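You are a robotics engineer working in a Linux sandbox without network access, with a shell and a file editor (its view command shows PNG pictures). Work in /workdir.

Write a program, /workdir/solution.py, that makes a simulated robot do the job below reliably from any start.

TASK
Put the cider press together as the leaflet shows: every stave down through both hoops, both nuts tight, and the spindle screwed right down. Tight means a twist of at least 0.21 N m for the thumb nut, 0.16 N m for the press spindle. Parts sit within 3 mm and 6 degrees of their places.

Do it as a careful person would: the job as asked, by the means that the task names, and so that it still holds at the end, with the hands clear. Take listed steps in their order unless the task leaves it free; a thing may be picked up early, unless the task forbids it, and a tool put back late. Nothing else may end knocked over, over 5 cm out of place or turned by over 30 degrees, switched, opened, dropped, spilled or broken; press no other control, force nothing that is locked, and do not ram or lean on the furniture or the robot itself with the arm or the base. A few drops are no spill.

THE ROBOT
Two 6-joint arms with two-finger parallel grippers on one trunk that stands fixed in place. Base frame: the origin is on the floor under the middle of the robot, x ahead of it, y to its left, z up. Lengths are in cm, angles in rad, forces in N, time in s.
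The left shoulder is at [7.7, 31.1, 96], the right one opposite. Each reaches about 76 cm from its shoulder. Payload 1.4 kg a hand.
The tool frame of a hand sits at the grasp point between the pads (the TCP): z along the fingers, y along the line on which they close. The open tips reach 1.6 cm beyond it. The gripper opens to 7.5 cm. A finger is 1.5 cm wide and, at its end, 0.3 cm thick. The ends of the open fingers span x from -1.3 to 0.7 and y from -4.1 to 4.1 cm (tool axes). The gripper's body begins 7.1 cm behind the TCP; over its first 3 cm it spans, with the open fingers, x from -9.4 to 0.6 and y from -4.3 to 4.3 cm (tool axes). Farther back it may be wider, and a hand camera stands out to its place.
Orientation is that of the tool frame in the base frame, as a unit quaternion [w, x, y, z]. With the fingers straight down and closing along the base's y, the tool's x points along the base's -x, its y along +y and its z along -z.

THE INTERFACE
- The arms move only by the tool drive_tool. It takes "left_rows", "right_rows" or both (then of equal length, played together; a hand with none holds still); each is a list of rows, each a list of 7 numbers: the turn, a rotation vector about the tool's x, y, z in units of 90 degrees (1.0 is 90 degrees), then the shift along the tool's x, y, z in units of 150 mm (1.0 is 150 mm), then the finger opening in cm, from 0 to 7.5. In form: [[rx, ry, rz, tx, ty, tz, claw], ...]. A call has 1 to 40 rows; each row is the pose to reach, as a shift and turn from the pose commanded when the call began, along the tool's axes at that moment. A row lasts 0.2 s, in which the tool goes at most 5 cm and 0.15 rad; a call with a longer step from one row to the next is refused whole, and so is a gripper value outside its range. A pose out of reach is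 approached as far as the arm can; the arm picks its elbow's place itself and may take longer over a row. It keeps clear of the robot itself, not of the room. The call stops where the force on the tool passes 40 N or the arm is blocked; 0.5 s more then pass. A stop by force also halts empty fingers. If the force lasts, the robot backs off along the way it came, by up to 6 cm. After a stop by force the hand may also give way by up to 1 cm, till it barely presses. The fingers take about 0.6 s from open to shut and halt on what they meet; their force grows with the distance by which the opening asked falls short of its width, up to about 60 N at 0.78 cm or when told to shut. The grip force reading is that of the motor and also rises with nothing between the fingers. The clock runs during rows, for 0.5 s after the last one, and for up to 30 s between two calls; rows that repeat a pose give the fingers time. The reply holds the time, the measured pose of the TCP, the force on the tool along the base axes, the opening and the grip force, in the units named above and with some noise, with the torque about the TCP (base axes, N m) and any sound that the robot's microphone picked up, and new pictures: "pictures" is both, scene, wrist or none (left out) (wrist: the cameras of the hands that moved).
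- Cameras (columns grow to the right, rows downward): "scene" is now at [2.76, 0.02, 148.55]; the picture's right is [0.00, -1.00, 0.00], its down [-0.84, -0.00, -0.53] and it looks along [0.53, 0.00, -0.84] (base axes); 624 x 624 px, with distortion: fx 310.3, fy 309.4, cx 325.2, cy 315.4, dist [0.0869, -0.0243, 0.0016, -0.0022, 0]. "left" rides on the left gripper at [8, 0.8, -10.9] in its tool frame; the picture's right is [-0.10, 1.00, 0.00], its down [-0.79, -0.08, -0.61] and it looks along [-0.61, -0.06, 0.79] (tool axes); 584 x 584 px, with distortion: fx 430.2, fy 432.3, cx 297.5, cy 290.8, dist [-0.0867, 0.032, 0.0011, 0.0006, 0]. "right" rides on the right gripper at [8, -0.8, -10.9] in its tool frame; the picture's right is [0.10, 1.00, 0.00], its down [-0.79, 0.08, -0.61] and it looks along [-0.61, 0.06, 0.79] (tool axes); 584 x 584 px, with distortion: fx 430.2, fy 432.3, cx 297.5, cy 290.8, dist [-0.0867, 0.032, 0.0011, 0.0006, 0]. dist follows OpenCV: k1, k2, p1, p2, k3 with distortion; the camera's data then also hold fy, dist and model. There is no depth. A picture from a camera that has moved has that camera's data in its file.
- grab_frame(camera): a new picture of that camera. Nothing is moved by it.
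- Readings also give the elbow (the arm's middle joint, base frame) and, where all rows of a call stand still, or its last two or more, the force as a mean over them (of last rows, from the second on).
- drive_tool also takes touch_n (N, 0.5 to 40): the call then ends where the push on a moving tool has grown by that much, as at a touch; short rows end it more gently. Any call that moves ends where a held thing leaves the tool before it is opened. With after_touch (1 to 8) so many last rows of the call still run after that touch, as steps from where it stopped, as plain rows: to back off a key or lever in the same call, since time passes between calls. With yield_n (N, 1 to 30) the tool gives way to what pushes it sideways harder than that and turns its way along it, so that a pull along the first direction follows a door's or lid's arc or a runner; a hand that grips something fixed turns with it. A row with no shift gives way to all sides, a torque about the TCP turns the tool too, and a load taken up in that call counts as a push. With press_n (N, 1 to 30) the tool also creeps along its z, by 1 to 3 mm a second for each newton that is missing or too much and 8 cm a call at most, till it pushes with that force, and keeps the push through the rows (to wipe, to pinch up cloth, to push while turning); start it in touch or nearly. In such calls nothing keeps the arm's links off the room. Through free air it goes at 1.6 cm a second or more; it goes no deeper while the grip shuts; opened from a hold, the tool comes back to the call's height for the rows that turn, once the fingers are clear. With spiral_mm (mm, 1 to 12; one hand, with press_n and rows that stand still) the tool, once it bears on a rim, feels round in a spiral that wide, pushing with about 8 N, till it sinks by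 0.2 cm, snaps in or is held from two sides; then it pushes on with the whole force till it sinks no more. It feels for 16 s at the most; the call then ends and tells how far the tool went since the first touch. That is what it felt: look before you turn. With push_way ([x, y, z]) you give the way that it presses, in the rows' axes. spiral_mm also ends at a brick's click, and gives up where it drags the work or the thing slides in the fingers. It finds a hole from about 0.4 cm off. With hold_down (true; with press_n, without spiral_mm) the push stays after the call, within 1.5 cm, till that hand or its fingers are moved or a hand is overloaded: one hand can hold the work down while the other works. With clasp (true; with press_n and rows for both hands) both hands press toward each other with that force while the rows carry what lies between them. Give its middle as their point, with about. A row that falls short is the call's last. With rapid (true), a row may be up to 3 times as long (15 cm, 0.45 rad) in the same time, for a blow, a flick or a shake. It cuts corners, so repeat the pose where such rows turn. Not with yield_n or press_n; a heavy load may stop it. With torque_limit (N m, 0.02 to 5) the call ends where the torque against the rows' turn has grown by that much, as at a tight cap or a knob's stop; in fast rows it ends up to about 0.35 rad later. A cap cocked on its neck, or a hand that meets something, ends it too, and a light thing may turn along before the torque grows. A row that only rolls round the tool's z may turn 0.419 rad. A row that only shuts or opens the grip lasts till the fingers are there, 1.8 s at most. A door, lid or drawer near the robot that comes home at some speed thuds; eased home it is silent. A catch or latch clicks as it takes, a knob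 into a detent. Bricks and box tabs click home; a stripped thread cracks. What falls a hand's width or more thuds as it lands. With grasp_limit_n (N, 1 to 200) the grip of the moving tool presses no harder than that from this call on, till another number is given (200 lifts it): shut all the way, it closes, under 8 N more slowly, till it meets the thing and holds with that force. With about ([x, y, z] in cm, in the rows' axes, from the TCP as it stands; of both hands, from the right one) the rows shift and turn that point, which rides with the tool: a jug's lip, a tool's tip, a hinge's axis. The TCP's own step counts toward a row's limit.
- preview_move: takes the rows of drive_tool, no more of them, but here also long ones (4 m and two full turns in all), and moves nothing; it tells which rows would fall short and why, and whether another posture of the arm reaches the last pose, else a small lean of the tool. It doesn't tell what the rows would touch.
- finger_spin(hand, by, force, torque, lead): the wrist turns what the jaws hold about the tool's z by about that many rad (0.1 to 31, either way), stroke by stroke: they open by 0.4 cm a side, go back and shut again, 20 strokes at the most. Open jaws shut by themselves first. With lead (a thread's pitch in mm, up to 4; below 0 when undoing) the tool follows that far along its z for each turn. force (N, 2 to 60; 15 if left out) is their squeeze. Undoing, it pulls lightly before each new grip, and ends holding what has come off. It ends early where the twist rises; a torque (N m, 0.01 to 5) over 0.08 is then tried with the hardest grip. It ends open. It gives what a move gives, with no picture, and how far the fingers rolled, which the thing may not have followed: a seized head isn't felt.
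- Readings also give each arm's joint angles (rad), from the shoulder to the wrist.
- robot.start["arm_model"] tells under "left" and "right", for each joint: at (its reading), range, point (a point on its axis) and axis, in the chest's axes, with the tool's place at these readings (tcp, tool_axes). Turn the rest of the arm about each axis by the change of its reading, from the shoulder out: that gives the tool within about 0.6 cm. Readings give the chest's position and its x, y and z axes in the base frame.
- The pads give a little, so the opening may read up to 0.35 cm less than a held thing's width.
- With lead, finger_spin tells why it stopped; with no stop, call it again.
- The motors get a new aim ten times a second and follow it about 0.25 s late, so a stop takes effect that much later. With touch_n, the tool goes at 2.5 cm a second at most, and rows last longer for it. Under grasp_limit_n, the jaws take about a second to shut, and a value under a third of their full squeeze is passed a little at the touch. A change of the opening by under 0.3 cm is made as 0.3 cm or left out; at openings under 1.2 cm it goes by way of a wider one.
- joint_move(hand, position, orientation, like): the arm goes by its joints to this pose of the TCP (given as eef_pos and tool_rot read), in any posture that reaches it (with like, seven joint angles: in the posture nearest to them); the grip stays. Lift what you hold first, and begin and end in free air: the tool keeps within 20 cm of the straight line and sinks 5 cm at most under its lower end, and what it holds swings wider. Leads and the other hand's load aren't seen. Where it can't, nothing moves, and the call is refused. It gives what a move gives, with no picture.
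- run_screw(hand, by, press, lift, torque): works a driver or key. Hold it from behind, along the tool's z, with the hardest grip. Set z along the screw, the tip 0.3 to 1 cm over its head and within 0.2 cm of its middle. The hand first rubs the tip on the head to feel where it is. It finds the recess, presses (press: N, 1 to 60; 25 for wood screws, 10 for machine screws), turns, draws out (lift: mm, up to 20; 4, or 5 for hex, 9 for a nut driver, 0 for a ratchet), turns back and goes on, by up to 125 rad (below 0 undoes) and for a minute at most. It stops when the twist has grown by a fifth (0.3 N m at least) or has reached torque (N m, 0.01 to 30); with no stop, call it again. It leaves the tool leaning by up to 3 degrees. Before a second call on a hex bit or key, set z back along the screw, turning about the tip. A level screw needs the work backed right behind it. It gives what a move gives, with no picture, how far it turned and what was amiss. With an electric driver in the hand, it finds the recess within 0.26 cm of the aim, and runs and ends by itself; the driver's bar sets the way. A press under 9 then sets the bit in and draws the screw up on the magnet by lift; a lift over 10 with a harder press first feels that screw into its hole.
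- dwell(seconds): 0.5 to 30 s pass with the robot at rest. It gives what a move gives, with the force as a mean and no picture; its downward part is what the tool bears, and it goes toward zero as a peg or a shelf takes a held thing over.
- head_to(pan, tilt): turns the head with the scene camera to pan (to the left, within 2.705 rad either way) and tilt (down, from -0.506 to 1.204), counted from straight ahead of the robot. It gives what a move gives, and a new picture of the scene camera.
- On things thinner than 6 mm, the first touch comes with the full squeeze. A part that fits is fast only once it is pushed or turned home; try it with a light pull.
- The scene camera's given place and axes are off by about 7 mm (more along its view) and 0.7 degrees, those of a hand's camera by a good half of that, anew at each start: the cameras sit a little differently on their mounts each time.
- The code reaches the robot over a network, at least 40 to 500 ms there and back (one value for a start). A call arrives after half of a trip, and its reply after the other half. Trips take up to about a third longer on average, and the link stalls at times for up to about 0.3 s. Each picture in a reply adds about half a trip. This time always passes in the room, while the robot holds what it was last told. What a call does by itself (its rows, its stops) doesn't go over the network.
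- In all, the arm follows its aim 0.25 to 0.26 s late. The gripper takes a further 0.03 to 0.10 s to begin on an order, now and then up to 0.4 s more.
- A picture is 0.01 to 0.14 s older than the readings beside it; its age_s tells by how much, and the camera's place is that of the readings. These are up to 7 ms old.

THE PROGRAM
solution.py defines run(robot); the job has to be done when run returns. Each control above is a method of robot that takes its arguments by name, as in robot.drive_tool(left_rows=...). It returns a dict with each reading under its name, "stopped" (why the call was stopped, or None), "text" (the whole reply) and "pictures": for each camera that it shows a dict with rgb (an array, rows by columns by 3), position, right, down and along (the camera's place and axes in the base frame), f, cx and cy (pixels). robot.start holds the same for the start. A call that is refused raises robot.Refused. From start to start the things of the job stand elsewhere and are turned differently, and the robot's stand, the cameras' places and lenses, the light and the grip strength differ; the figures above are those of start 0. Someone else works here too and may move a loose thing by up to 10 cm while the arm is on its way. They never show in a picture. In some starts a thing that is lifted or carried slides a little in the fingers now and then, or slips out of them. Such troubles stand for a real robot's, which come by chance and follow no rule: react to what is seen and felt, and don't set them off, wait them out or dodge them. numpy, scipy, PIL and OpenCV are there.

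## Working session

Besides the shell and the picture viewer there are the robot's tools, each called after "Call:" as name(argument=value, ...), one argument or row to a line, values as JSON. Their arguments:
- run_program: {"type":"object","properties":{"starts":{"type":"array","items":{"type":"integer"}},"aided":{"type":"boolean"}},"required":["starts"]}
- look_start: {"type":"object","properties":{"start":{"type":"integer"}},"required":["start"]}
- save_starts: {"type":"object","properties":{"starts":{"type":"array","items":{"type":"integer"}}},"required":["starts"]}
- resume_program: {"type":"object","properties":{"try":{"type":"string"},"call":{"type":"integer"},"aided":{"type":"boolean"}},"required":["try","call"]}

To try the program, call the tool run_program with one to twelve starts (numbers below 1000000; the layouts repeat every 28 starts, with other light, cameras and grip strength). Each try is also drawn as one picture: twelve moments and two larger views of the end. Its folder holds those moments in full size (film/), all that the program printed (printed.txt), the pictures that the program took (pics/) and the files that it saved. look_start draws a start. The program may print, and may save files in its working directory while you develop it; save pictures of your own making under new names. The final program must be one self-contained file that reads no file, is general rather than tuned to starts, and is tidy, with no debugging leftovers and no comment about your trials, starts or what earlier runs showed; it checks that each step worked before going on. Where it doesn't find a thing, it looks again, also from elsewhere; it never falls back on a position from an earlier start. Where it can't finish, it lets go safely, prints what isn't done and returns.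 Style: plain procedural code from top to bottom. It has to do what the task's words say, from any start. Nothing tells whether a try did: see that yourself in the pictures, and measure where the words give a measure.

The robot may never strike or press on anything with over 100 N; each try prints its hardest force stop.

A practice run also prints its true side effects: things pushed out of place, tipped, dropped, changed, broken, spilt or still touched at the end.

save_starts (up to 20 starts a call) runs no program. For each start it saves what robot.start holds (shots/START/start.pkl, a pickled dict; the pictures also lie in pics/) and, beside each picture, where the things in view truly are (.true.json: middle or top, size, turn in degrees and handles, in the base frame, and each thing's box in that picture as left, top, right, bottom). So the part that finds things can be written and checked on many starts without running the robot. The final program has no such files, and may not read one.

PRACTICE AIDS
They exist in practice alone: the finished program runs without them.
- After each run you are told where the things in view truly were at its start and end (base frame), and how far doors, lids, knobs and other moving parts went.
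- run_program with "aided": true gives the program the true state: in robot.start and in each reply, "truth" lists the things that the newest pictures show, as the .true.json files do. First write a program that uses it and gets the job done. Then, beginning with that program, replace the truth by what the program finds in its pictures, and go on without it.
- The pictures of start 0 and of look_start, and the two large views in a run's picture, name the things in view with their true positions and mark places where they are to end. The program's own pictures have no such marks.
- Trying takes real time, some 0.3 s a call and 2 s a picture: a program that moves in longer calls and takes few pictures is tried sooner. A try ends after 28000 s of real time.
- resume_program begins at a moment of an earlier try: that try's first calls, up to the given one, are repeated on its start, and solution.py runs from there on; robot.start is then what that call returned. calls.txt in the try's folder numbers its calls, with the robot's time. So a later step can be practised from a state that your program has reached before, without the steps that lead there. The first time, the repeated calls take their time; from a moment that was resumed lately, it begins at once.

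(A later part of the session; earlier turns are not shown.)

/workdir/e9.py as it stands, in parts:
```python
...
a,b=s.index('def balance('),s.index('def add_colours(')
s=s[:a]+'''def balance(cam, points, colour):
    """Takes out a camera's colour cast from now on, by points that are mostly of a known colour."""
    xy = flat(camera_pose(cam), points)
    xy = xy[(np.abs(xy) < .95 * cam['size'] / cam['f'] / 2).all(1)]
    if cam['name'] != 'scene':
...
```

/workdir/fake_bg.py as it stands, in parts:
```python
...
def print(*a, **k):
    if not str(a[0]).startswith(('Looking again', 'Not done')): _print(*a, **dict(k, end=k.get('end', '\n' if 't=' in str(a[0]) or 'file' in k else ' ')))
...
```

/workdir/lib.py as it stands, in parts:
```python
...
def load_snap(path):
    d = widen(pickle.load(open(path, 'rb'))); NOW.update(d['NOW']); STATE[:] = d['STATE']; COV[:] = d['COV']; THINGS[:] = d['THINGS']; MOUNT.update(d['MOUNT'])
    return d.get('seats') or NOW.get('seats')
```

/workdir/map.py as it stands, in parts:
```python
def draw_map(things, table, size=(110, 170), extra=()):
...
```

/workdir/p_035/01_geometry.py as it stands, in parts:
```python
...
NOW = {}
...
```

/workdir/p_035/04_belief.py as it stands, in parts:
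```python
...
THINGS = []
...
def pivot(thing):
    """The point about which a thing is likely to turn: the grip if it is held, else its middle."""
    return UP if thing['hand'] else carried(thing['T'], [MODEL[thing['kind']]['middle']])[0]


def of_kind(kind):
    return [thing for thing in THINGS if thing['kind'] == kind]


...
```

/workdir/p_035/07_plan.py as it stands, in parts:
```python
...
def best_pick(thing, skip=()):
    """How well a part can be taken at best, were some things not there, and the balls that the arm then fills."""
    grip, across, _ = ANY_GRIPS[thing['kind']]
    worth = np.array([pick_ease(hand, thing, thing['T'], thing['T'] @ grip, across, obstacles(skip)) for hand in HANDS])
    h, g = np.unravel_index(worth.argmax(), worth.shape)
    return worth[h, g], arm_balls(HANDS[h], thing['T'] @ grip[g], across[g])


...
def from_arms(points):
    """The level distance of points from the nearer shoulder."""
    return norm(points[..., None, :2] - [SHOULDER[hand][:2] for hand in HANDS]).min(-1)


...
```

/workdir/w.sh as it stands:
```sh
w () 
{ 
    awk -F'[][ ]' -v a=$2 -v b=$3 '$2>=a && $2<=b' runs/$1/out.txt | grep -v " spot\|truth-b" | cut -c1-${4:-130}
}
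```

View /workdir/v/a.png

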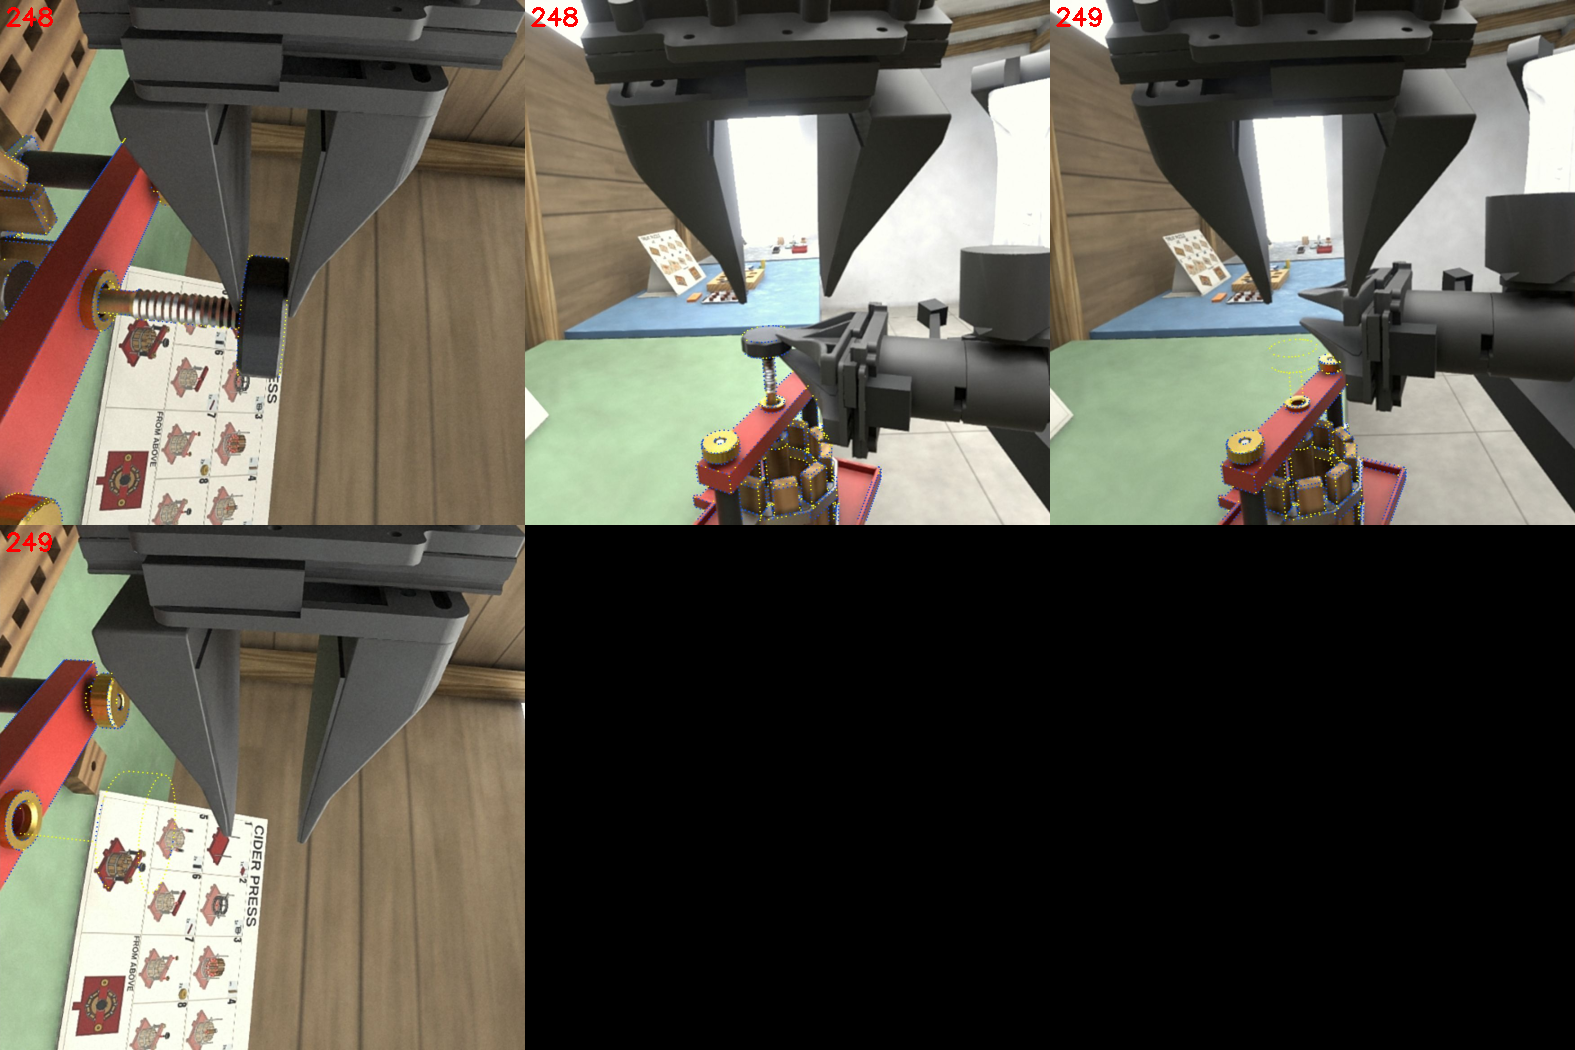

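```bash
cd /workdir; cat p/01_geometry.py | sed -n 1,177p
```

```text
"""Assembles the cider press with both arms.

Lengths are in cm, angles in rad, and a pose is a 4 x 4 matrix. Every part is known as a few convex solids. Their edges are
fitted to the pictures, and one Kalman filter keeps the parts' poses together with the errors of the arms and cameras.
"""
import cv2
import numpy as np
from scipy.sparse.csgraph import dijkstra
from scipy.spatial import ConvexHull
from scipy.spatial.transform import Rotation

HANDS = ('left', 'right')
OTHER = {'left': 'right', 'right': 'left'}
SIDE = {'left': 1, 'right': -1}
EX, EY, UP = np.eye(3)
TABLE = 74.
RANDOM = np.random.default_rng(0)
NOW = {}


# ---------------------------------------------------------------- geometry

def norm(v):
    return np.linalg.norm(v, axis=-1)


def unit(v):
    return v / (norm(v)[..., None] + 1e-12)


def rot(v):
    """Rotation matrices of rotation vectors."""
    v = np.asarray(v, float)
    half = norm(v)[..., None, None] / (2 * np.pi)
    K = np.cross(np.eye(3), v[..., None, :])
    return np.eye(3) + np.sinc(2 * half) * K + .5 * np.sinc(half) ** 2 * K @ K


def turn(axis, angle):
    return rot(np.multiply.outer(angle, axis))


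def rotvec(R):
    return Rotation.from_matrix(R).as_rotvec()


def pose(R=np.eye(3), p=np.zeros(3)):
    T = np.zeros(np.broadcast_shapes(R.shape[:-2], np.shape(p)[:-1]) + (4, 4))
    T[..., :3, :3], T[..., :3, 3], T[..., 3, 3] = R, p, 1
    return T


def inv(T):
    return np.linalg.inv(T)


def carried(T, points):
    """Points given in the frames T, in the outer frame."""
    return np.asarray(points, float) @ np.swapaxes(T[..., :3, :3], -1, -2) + T[..., None, :3, 3]


def shifted(T, by):
    return pose(T[..., :3, :3], T[..., :3, 3] + by)


def raised(T, by):
    return shifted(T, np.multiply.outer(by, UP))


def backed(T, by):
    return shifted(T, -by * T[..., :3, 2])


def swung(T, centre, angles):
    """T turned about the upright line through centre."""
    return pose(turn(UP, angles), centre) @ shifted(T, -centre)


def twisted(T, d):
    """T shifted by d[:3] and turned by d[3:] about its own origin, along the outer axes."""
    return pose(rot(d[..., 3:]) @ T[..., :3, :3], T[..., :3, 3] + d[..., :3])


def twist_to(A, B):
    return np.r_[B[:3, 3] - A[:3, 3], rotvec(B[:3, :3] @ A[:3, :3].T)]


def twist_at(origin, point):
    """Turns a twist about origin into the same twist about point."""
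    M = np.eye(6)
    M[:3, 3:] = np.cross(np.eye(3), origin - point)
    return M


def both(R):
    return np.kron(np.eye(2), R)


def heading(v):
    return np.arctan2(v[..., 1], v[..., 0])


def wrapped(a, period=2 * np.pi):
    return (a + period / 2) % period - period / 2


def leaning(towards, tilt):
    """Tool axes with the fingers leaning from straight down towards a heading; they close level."""
    return turn(UP, towards) @ turn(EY, -np.asarray(tilt)) @ np.diag([-1., 1, -1])


def grid(*ranges):
    return [a.ravel() for a in np.meshgrid(*ranges, indexing='ij')]


# ---------------------------------------------------------------- the arms

SHOULDER = {hand: np.array([6., 30. * SIDE[hand], 96.]) for hand in HANDS}
LINKS = np.array([26.4, 25.224, 7.4])
OUTSET, ELBOW_KINK = 2., .2402
TCP = np.array([4.4, 0, 16.63])
LIMITS = np.array([[-2.58, 2.58], [-1.535, 2.059], [.42, 3.054], [-1.535, 1.535], [-1.25, 1.25], [-2.059, 2.059]])
TIPS = 1.57


def chain(hand, q):
    """For joint angles q: the places of shoulder, elbow and both wrist joints, the wrist link's axes, and the tool's pose."""
    lean = np.cumsum(q[..., 1:4], -1) - [0, ELBOW_KINK, 0]
    base = turn(UP, q[..., 0])
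    out = np.cumsum(np.insert(LINKS * np.sin(lean), 0, OUTSET, -1), -1)
    high = np.cumsum(np.insert(LINKS * np.cos(lean), 0, 0, -1), -1)
    points = SHOULDER[hand] + out[..., None] * base[..., None, :, 0] + high[..., None] * UP
    wrist = base @ turn(EY, lean[..., 2])
    R = wrist @ turn(EX, q[..., 4]) @ turn(UP, q[..., 5])
    return points, wrist, pose(R, points[..., 3, :] + R @ TCP)


def forward(hand, q):
    return chain(hand, q)[2]


def inverse(hand, T):
    """Joint angles for tool poses; beyond reach the elbow's angle falls below its limit."""
    R = T[..., :3, :3]
    w = T[..., :3, 3] - R @ TCP - SHOULDER[hand]
    M = turn(UP, -heading(w)) @ R
    pitch = np.arctan2(M[..., 0, 2], M[..., 2, 2]) % (2 * np.pi)
    out, high = norm(w[..., :2]) - OUTSET - LINKS[2] * np.sin(pitch), w[..., 2] - LINKS[2] * np.cos(pitch)
    stretch = (out ** 2 + high ** 2 - LINKS[0] ** 2 - LINKS[1] ** 2) / (2 * LINKS[0] * LINKS[1])
    elbow = np.arccos(np.clip(stretch, -1, 1))
    upper = np.arctan2(out, high) - np.arctan2(LINKS[1] * np.sin(elbow), LINKS[0] + LINKS[1] * np.cos(elbow))
    elbow = elbow + ELBOW_KINK - np.clip(10 * (stretch - 1), 0, .2)
    return np.stack([heading(w), upper, elbow, pitch - upper - elbow, -np.arcsin(np.clip(M[..., 1, 2], -1, 1)),
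                     np.arctan2(M[..., 1, 0], M[..., 1, 1])], -1)


def slack(q):
    """How far joint angles are from their limits."""
    return np.minimum(q - LIMITS[:, 0], LIMITS[:, 1] - q).min(-1)


def joint_slopes(points, wrist, T):
    """The twist of the tool for a turn of each joint, as columns."""
    pitch = wrist[..., 1]
    axes = np.stack([0 * pitch + UP, pitch, pitch, pitch, wrist[..., 0], T[..., :3, 2]], -2)
    levers = T[..., None, :3, 3] - points[..., [0, 0, 1, 2, 3, 3], :]
    levers[..., 0, :] += OUTSET * np.cross(pitch, UP)
    return np.swapaxes(np.concatenate([np.cross(axes, levers), axes], -1), -1, -2)


def weight_torques(points, wrist, T, load):
    """What the links and a load (kg) put on the four joints that bear them, in N m."""
    middles = (points[..., :-1, :] + points[..., 1:, :]) / 2
    centres = np.concatenate([middles, points[..., 3:, :] + 5 * T[..., None, :3, 2], T[..., None, :3, 3]], -2)
    masses = np.triu(np.tile([1.3, 1., .5, 1., load], (4, 1)))
    moments = masses @ centres - masses.sum(1)[:, None] * points
    return (np.cross(moments, -.0981 * UP) * np.swapaxes(wrist[..., [1, 1, 1, 0]], -1, -2)).sum(-1)
```

```bash
cd /workdir; source w.sh; w 035_start203 60 130 150 | grep -v "see[0-9]" | head -40; echo; w 035_start203 88 100 150; echo ....; grep -n "SNAPSHOT tight" runs/035_start203/out.txt; cat map.py
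```

```text
[63 150] at grip pan [0.02 0.12 0.07 0.00 -0.00 0.00] (-2.20 0.60 0.40)
[64 152] width 0.58 0.78 3.58 53.50
[67 162] pulled (-17.30 5.20 2.00) [-1.06 0.08 -0.66 0.02 0.03 0.01]
[76 184]   VIEWS 2 pan (right right) (((57.90 -7.10 83.00) 0))
[76 184] pan at [59.42 -5.58 73.95] [-1.55 0.28 -0.07 -0.01 0.00 -0.12] 19.54
[76 184] DRAG -8.50 [-2.90 0.78 0.00] (left 0.02)
[82 207] at grip pan [0.22 0.08 0.19 0.00 -0.00 0.00] (-1.20 1.50 0.40)
[83 209] width 0.55 0.78 3.58 53.90
[85 212] pulled (9.80 0.10 -5.90) [0.54 0.53 -0.48 0.01 -0.01 0.02]
[94 229]   VIEWS 3 pan (right left) (((55.00 -6.50 83.00) 0))
[94 229] pan at [56.59 -4.97 73.97] [0.23 -0.24 -0.00 -0.00 -0.00 -0.04] 16.05
[94 229] DRAGS 0 16.05 ((8.50 [2.33 8.69]) (8.50 [-2.12 2.12]) (-8.50 [-2.33 8.69])) 11.69 ()
[94 229] clear hoop False 0 0
[94 229] clear beam False 0 0
[94 229] clear plunger False 0 0
[94 229] clear spindle True 40 9
[94 229] RELAY spindle left -0.02 [74.54 13.87 76.31] [56.13 57.83 76.29]
[96 253] clear sleeve False 0 0
[96 253] clear sleeve False 0 0
[96 253] clear nut False 0 0
[96 253] clear nut False 0 0
[96 253] DRAG -8.50 [9.50 16.45 0.00] (left 0.02)
[101 272] at grip pan [0.04 0.03 0.03 0.00 -0.00 0.00] (-2.00 -0.10 0.80)
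[102 273] width 0.58 0.78 3.58 53.90
[104 281] pulled (-12.80 3.60 3.50) [-1.17 -0.53 -0.80 -0.01 0.04 -0.05]
[113 302]   VIEWS 4 pan (right left) (((59.50 5.10 83.00) 0))
[113 302] pan at [62.18 5.96 74.01] [-1.36 -0.25 0.05 0.00 -0.00 -0.13] 19.26
[113 302] DRAG 8.50 [-12.99 -7.50 0.00] (left 0.02)
[118 319] at grip pan [0.08 0.05 0.19 0.00 -0.00 -0.01] (-3.70 2.50 1.10)
[119 320] width 0.58 0.78 3.58 53.80
[121 327] pulled (3.40 11.20 -0.40) [1.19 2.51 -1.01 0.05 0.02 0.11]
[129 340]   VIEWS 5 pan (left left) (((52.40 1.10 83.00) 0))
[129 340] pan at [55.36 1.02 73.98] [1.11 0.11 -0.01 0.00 -0.00 -0.13] 14.02
[129 340] DRAG -8.50 [-2.90 0.78 0.00] (left 0.02)

[90 220]   see40 r lea:142/0.19 rac:18/0.50 sta:7/0.23 bea:30/0.63 plu:58/0.49 blo:57/0.58 spi:34/0.63 |u|=0.9
[94 229]   see41 l lea:138/0.22 hoo:597/0.48 plu:77/0.66 sle:41/0.71 sle:5/0.73 nut:37/0.47 nut:54/0.66 |u|=1.1
[94 229]   VIEWS 3 pan (right left) (((55.00 -6.50 83.00) 0))
[94 229]   see42 l pan:668/0.55 lea:134/0.22 hoo:597/0.48 plu:77/0.66 sle:41/0.72 sle:5/0.73 nut:37/0.47 nut:54/0.68 |u|=0.6
[94 229] pan at [56.59 -4.97 73.97] [0.23 -0.24 -0.00 -0.00 -0.00 -0.04] 16.05
[94 229] DRAGS 0 16.05 ((8.50 [2.33 8.69]) (8.50 [-2.12 2.12]) (-8.50 [-2.33 8.69])) 11.69 ()
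[94 229] clear hoop False 0 0
[94 229] clear beam False 0 0
[94 229] clear plunger False 0 0
[94 229] clear spindle True 40 9
[94 229] RELAY spindle left -0.02 [74.54 13.87 76.31] [56.13 57.83 76.29]
[96 253]   see43 l spi:97/0.25 blo:174/0.60 |u|=2.3
[96 253]   see44 l spi:112/0.65 blo:175/0.60 |u|=2.8
[96 253] clear sleeve False 0 0
[96 253] clear sleeve False 0 0
[96 253] clear nut False 0 0
[96 253] clear nut False 0 0
[96 253] DRAG -8.50 [9.50 16.45 0.00] (left 0.02)
[98 267]   see45 l pan:779/0.51 plu:144/0.69 |u|=1.2
[100 269]   see46 l pan:870/0.49 plu:156/0.64 |u|=2.4
....
951:[800 1702] SNAPSHOT tight call 800 real 3010 cpu 278
1252:[837 1786] SNAPSHOT tight call 837 real 3128 cpu 327
1552:[874 1874] SNAPSHOT tight call 874 real 3250 cpu 371
1853:[911 1964] SNAPSHOT tight call 911 real 3377 cpu 420
2158:[948 2054] SNAPSHOT tight call 948 real 3503 cpu 468
def draw_map(things, table, size=(110, 170), extra=()):
    S = 3.; im = np.full((int(size[0] * S), int(size[1] * S), 3), 255, np.uint8)
    def px(P): return np.c_[(size[1] / 2 - P[:, 1]) * S, (size[0] - 5 - P[:, 0]) * S].astype(np.int32)
    T, half = table; cv2.fillConvexPoly(im, px(carried(T, np.array([[-1, -1, 0], [1, -1, 0], [1, 1, 0], [-1, 1, 0]]) * np.r_[half, 0])), (215, 240, 215))
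    for h in HANDS:
        for r in (55, 70): cv2.circle(im, tuple(px(SHOULDER[h][None])[0].tolist()), int(r * S), (190, 190, 190), 1)
    col = dict(pan=(60, 60, 230), rack=(40, 80, 130), stave=(120, 200, 255), hoop=(160, 160, 160), beam=(0, 0, 140), plunger=(0, 150, 220), block=(40, 80, 130), spindle=(200, 0, 200), sleeve=(0, 0, 0), nut=(0, 200, 200), leaflet=(240, 200, 150))
    for kind, T in [(t['kind'], t['T']) for t in things if not t['lost'] and not t['hand']]:
        for c, paint in zip(MODEL[kind]['corners'], MODEL[kind]['paint']):
            cv2.fillConvexPoly(im, cv2.convexHull(px(carried(T, c))), (255, 255, 255) if kind == 'pan' and paint == STEEL else col[kind])
    for kind, T in extra: cv2.polylines(im, [cv2.convexHull(px(carried(T, MODEL[kind]['points'])))], True, col[kind])
    return im
```

```bash
cd /workdir; export OMP_NUM_THREADS=1; cat > t55.py <<'E'
exec(open('/workdir/lib.py').read())
ims=[]
for run,tag in (('035_start203','survey'),('035_start203','tight'),('035_start144','survey'),('035_start144','nut'),('035_start210','tight')):
    seats=load_snap(f'/workdir/runs/{run}/snap_{tag}.pkl')
    sp=of_kind('spindle')[0]; bl=of_kind('block')[0]
    print(run,tag,'spindle',sp['T'][:3,3],sp['T'][:3,2],'on',sp['on'] and sp['on']['kind'],'block',bl['T'][:3,3],'arms',from_arms(pivot(sp)),'best',best_pick(sp)[0],'no block',best_pick(sp,[bl])[0],'alone',best_pick(sp,[t for t in THINGS if t is not sp])[0])
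    im=draw_map(THINGS,NOW['table']); ims.append(cv2.resize(im,None,fx=1.5,fy=1.5))
ims.append(ims[0]*0)
cv2.imwrite('/workdir/v/a.png',np.vstack([np.hstack(ims[i:i+2]) for i in range(0,6,2)]))
E
python t55.py; cat p/02_shapes.py | sed -n 1,167p
```

```text
035_start203 survey spindle [74.52 13.62 76.31] [0.86 0.51 0.00] on None block [75.04 20.36 74.01] arms 74.91179986476091 best -0.023378531972715298 no block 0.2107015134882954 alone 0.2625000252286351
035_start203 tight spindle [73.22 13.11 76.21] [0.87 0.50 0.00] on None block [74.83 20.59 74.01] arms 73.76177918699764 best -0.01082417017719025 no block 0.1741041284605537 alone 0.2624963877956992
035_start144 survey spindle [75.84 15.84 76.30] [-0.85 0.53 0.00] on None block [74.61 23.36 74.00] arms 65.62940137808987 best -0.00011983375456977446 no block 0.13180784092343154 alone 0.34999947467312775
035_start144 nut spindle [76.06 16.15 76.21] [-0.85 0.53 0.01] on None block [74.57 23.71 74.00] arms 65.79677903978232 best -0.00021595407914928172 no block 0.34994238083498563 alone 0.34994238083498563
035_start210 tight spindle [64.41 -10.91 76.29] [0.24 -0.97 0.00] on None block [72.27 2.31 74.00] arms 61.33501025457461 best 0.3403927629484601 no block 0.3403927629484601 alone 0.3403927629484601


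# ---------------------------------------------------------------- what the things look like

GREEN, RED, WOOD, BLACK, STEEL, BRASS, BROWN, HOLE, WHITE = range(9)
# brightness, red - green and blue - green of each paint, and how far its brightness can be trusted
PAINT = np.array([[150, -30, -35, .5], [110, 140, -5, .2], [150, 45, -45, .2], [45, 0, 0, 1], [170, 0, 0, 0],
                  [150, 30, -110, .2], [90, 35, -30, .5], [25, 5, -5, 1], [210, 0, 0, .5]], float)
ROD, ROD_TOP, FLOOR, HOOP_TOP, SLOT = 8.5, 18., 3., 6.2, 5.
BEAM_TOP, BUSH_TOP, SHAFT, KNOB = 1.74, 2.3, 6.55, 2.32


def rect(x0, x1, y0, y1, z):
    return [[x0, y0, z], [x1, y0, z], [x1, y1, z], [x0, y1, z]]


def box(x0, x1, y0, y1, z0, z1):
    return rect(x0, x1, y0, y1, z0) + rect(x0, x1, y0, y1, z1)


def lathe(profile, x=0., y=0., n=20):
    k = 2 / (1 + np.cos(np.pi / n))
    return [[x + k * r * np.cos(a), y + k * r * np.sin(a), z] for r, z in profile for a in np.arange(n) * 2 * np.pi / n]


def tube(r, z0, z1, x=0., y=0., n=20):
    return lathe([(r, z0), (r, z1)], x, y, n)


def bore(r, z, x=0.):
    return tube(r, z - .01, z + .005, x, n=16)


def model(solids):
    """Joins convex solids [(points, paint)] into arrays of their corners, face planes and edges."""
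    corners, planes, ends, normals, areas, count = [], [], [], [], [], 0
    for points, _ in solids:
        hull = ConvexHull(np.asarray(points, float))
        areas.append(hull.area)
        eq = hull.equations
        face = np.argmax(eq[:, :3] @ eq[:, :3].T > 1 - 1e-7, axis=1)
        edges = np.array([(tri[(k + 1) % 3], tri[(k + 2) % 3], face[i], face[j]) for i, tri in enumerate(hull.simplices)
                          for k, j in enumerate(hull.neighbors[i]) if j > i and face[i] != face[j]])
        corners.append(hull.points)
        planes.append(eq[np.unique(face)])
        ends.append(edges[:, :2] + count)
        normals.append(eq[edges[:, 2:], :3])
        count += len(points)
    return dict(points=np.vstack(corners), npoints=np.array([len(c) for c in corners]), planes=np.vstack(planes),
                nplanes=np.array([len(p) for p in planes]), ends=np.vstack(ends), normals=np.vstack(normals),
                paint=np.array([paint for _, paint in solids]), corners=corners, areas=areas,
                middle=np.average([c.mean(0) for c in corners], 0, areas))


def pan_solids():
    red = [box(-11, 11, -8, 8, 2.4, FLOOR), box(-11, 11, 7.6, 8, FLOOR, 3.97), box(-1.5, 1.5, -10.8, -8, 2.4, FLOOR)]
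    for s in (-1, 1):
        red += [box(s * 11, s * 10.6, -8, 8, FLOOR, 3.97), box(s * 11, s * 1.1, -8, -7.6, FLOOR, 3.97),
                box(s * 1.5, s * 1.1, -10.8, -8, FLOOR, 3.78)]
        red += [tube(.9, 0, 2.4, s * 9.26, y, 16) for y in (-6.25, 6.25)]
    rods = [lathe([(.39, FLOOR), (.39, ROD_TOP - .1), (.3, ROD_TOP)], x, 0, 16) for x in (-ROD, ROD)]
    return [(p, RED) for p in red] + [(p, STEEL) for p in rods]


def hoop_solids():
    k = np.tan(np.pi / 10)

    def bar(near, far, z):
        return [[r, s * r * k, z] for r in (near, far) for s in (-1, 1)]

    def web(half, z):
        side = np.array([[4.23, half, z], [5.79, half, z]])
        return [*side, *(side * [1, -1, 1]) @ turn(UP, np.pi / 5).T, [5.79, 5.79 * k, z]]

    steel = []
    for low, top in ((0, 1.2), (5, HOOP_TOP)):
        sector = [bar(5.69, 6.02, low) + bar(5.69, 6.02, top - .1) + bar(5.79, 6.02, top),
                  bar(4.04, 4.33, low) + bar(4.04, 4.33, top - .1) + bar(4.04, 4.23, top),
                  web(1.23, low) + web(1.23, top - .1) + web(1.33, top)]
        steel += [np.array(p) @ turn(UP, i * np.pi / 5).T for i in range(10) for p in sector]
    steel += [np.array(box(5.83, 6.14, -.39, .39, 1.2, 5)) @ turn(UP, a).T for a in np.radians([54, 126, 234, 306])]
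    steel += [box(s * 6.02, s * 9.8, -1.28, 1.28, 5.62, HOOP_TOP) for s in (-1, 1)]
    return [(p, STEEL) for p in steel] + [(bore(.49, HOOP_TOP, x), GREEN) for x in (-ROD, ROD)]


def finger_solids(s):
    cuts = [rect(back, front, 0, s * thick, z) for z, back, front, thick in
            ((TIPS, -.57, .58, .3), (-1.2, -2.7, .62, .75), (-4.2, -5.4, .65, 2.))]
    return [(cuts[0] + cuts[1], BLACK), (cuts[1] + cuts[2], BLACK)]


def rig_solids(s):
    return [(box(-2, 8.2, -.7 + .5 * s, .7 + .5 * s, -12.9, -11.6), BLACK), (box(7.8, 10.4, .8 * s - 1.3, .8 * s + 1.3, -13.6, -11.4), BLACK)]


MODEL = {kind: model(solids) for kind, solids in dict(
    pan=pan_solids(),
    hoop=hoop_solids(),
    stave=[(box(-1.15, 1.15, -.6, .6, .2, 8.8) + box(-.95, .95, -.4, .4, 0, 9), WOOD)],
    rack=[(box(-12, 12, -4.8, 4.8, 0, 2.75), BROWN)],
    plunger=[(tube(3.9, 0, 1.5, n=32), WOOD), (tube(1.19, 1.5, 9.6), WOOD), (tube(1.19, 9.6, 10.5), STEEL)],
    sleeve=[(tube(.98, 0, 5.6), BLACK), (bore(.5, 5.6), HOLE), (bore(.5, .005), HOLE)],
    nut=[(lathe([(1.49, .6), (1.49, 1.52), (1.42, 1.6)], n=24), BRASS), (tube(.78, 0, .6), BRASS), (bore(.46, 1.6), HOLE)],
    beam=[(box(-10, 10, -1.6, 1.6, 0, BEAM_TOP), RED), (tube(1.2, BEAM_TOP, BUSH_TOP), BRASS), (bore(.8, BUSH_TOP), HOLE),
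          (bore(.49, BEAM_TOP, -ROD), HOLE), (bore(.49, BEAM_TOP, ROD), HOLE)],
    spindle=[(lathe([(.37, 0), (.47, .1), (.47, 2.3)], n=16), STEEL), (tube(.58, 2.3, SHAFT, n=16), STEEL),
             (tube(KNOB - .03, SHAFT + .03, SHAFT + 1.53, n=24), BLACK)],
    block=[(box(-3, 3, -3, 3, 0, 3.3), BROWN), (bore(.66, 3.3), HOLE)],
    leaflet=[(np.array(box(0, .3, -20.8, 20.8, 0, 29.4)) @ turn(EY, .515).T, WHITE)],
    trunk=[(box(-8, 17.5, -44, 44, 70, 86), BLACK)] + [(tube(6.5, 86, 101, 6, y, 8), BLACK) for y in (-30, 30)],
    wrist=[(box(-9.5, -2.9, -3, 3, -3, 3), BLACK), (box(-6, 3.3, -3.3, 3.3, -10.7, -3), BLACK)],
    link=[(box(-3.6, 3.6, -3.4, 3.4, -2, 26), WHITE)]).items()}
FINGER = {s: model(finger_solids(s)) for s in (-1, 1)}
KNUCKLE = {s: model([(box(-7, .7, 0, s * 2.3, -6.8, -4.2), BLACK)]) for s in (-1, 1)}
PALM = model([(box(-9.4, .8, -5.5, 5.5, -8.6, -5.9), BLACK), (tube(2.9, -19, -8.6, -4.4, n=10), BLACK)])
RIG = {hand: model(rig_solids(SIDE[hand])) for hand in HANDS}
ROUND = ('plunger', 'sleeve', 'nut', 'spindle')
# How well a thing that is in its place fits its outline, compared with the others.
CRISP = dict(spindle=.55, hoop=.8, nut=.85, pan=1.15)
MASS = dict(hoop=.4, stave=.02, plunger=.1, sleeve=.03, beam=.3, nut=.06, spindle=.06)

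# For keeping clear, a thing is a few upright prisms: x, y, bottom, top, half length, half width, corner radius, wall.
BULK = {kind: np.array([[*p, 0, 0][:7] + [p[7] if len(p) > 7 else 99] for p in prisms], float) for kind, prisms in dict(
    pan=[(0, 0, 0, FLOOR, 11, 8), (0, 0, FLOOR, 4, 11, 8, 0, .4), (0, -9.4, 2.4, 3.8, 1.5, 1.4),
         (-ROD, 0, FLOOR, ROD_TOP, 0, 0, .4), (ROD, 0, FLOOR, ROD_TOP, 0, 0, .4)],
    hoop=[(0, 0, 0, HOOP_TOP, 0, 0, 6.15, 2.05), (-7.9, 0, 5.6, HOOP_TOP, 1.9, 1.3), (7.9, 0, 5.6, HOOP_TOP, 1.9, 1.3)],
    stave=[(0, 0, 0, 9, 1.15, .6)],
    rack=[(0, 0, 0, 2.75, 12, 4.8)],
    plunger=[(0, 0, 0, 1.5, 0, 0, 3.9), (0, 0, 1.5, 10.5, 0, 0, 1.2)],
    sleeve=[(0, 0, 0, 5.6, 0, 0, 1)],
    nut=[(0, 0, 0, 1.6, 0, 0, 1.5)],
    beam=[(0, 0, 0, BEAM_TOP - .2, 10, 1.6), (0, 0, 1, BUSH_TOP, 0, 0, 1.2)],
    spindle=[(0, 0, 0, SHAFT, 0, 0, .6), (0, 0, SHAFT, SHAFT + 1.56, 0, 0, KNOB)],
    block=[(0, 0, 0, 3.3, 3, 3)],
    leaflet=[((x + 15) / 2, 0, 0, top, (15 - x) / 2, 21) for x, top in ((0, .6), (.45, 9), (5, 18), (10, 26))],
    press=[(0, 0, 0, 4, 11, 8), (0, 0, 4, 12, 0, 0, 6.2), (0, 0, 4, 18.4, 10, 1.6)],
    trunk=[(5, 0, 0, 87, 12.5, 44), (-2.5, 0, 0, 160, 0, 0, 4.5), (6, -30, 86, 103, 0, 0, 7), (6, 30, 86, 103, 0, 0, 7)]).items()}


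def skin(prisms, step=1.5):
    """Points spread over the sides of prisms."""
    points = []
    for x, y, bottom, top, a, b, r, _ in prisms:
        if r:
            ring = r * turn(UP, np.linspace(0, 2 * np.pi, int(2 * np.pi * r / step) + 4, endpoint=False))[:, :2, 0]
        else:
            ring = np.transpose(grid(np.linspace(-a, a, int(2 * a / step) + 2), np.linspace(-b, b, int(2 * b / step) + 2)))
            ring = ring[(np.abs(ring) == [a, b]).any(1)]
        points += [[x + u, y + v, z] for u, v in ring for z in np.linspace(bottom, top, int((top - bottom) / step / 1.5) + 2)]
    return np.array(points)


def hand_balls(hand):
    """Balls that fill a hand, in its tool frame: x, y, z, radius, and the side to which the opening moves them."""
    balls = []
    for z, back, r in ((1.42, -.6, .16), (.8, -1.15, .21), (0, -1.8, .28), (-.8, -2.4, .35), (-1.7, -3.15, .48),
                       (-2.7, -4.1, .7), (-3.8, -5.1, .95), (-5.2, -7.2, 1.15), (-6.2, -9.4, 1.15)):
        for x in np.linspace(back + r, .62 - r, int((.62 - back - 2 * r) / max(.9, 1.8 * r)) + 2):
            balls += [(x, s * r, z, r, s) for s in (-1, 1)]
    balls += [(x, y, -7.4, 1.45, 0) for x, y in zip(*grid(np.linspace(-8.1, -.5, 4), np.linspace(-3.8, 3.8, 4)))]
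    balls += [(-4.4, 0, z, 3.2, 0) for z in (-10.5, -13.5, -16.6)]
    balls += [(x, .5 * SIDE[hand], -12.2, 1., 0) for x in np.arange(-1, 7.5, 1.3)]
    return np.array(balls + [(9., .8 * SIDE[hand], -12.2, 1.65, 0)])


SKIN = {kind: skin(prisms) for kind, prisms in BULK.items() if kind != 'trunk'}
BALLS = {hand: hand_balls(hand) for hand in HANDS}
```

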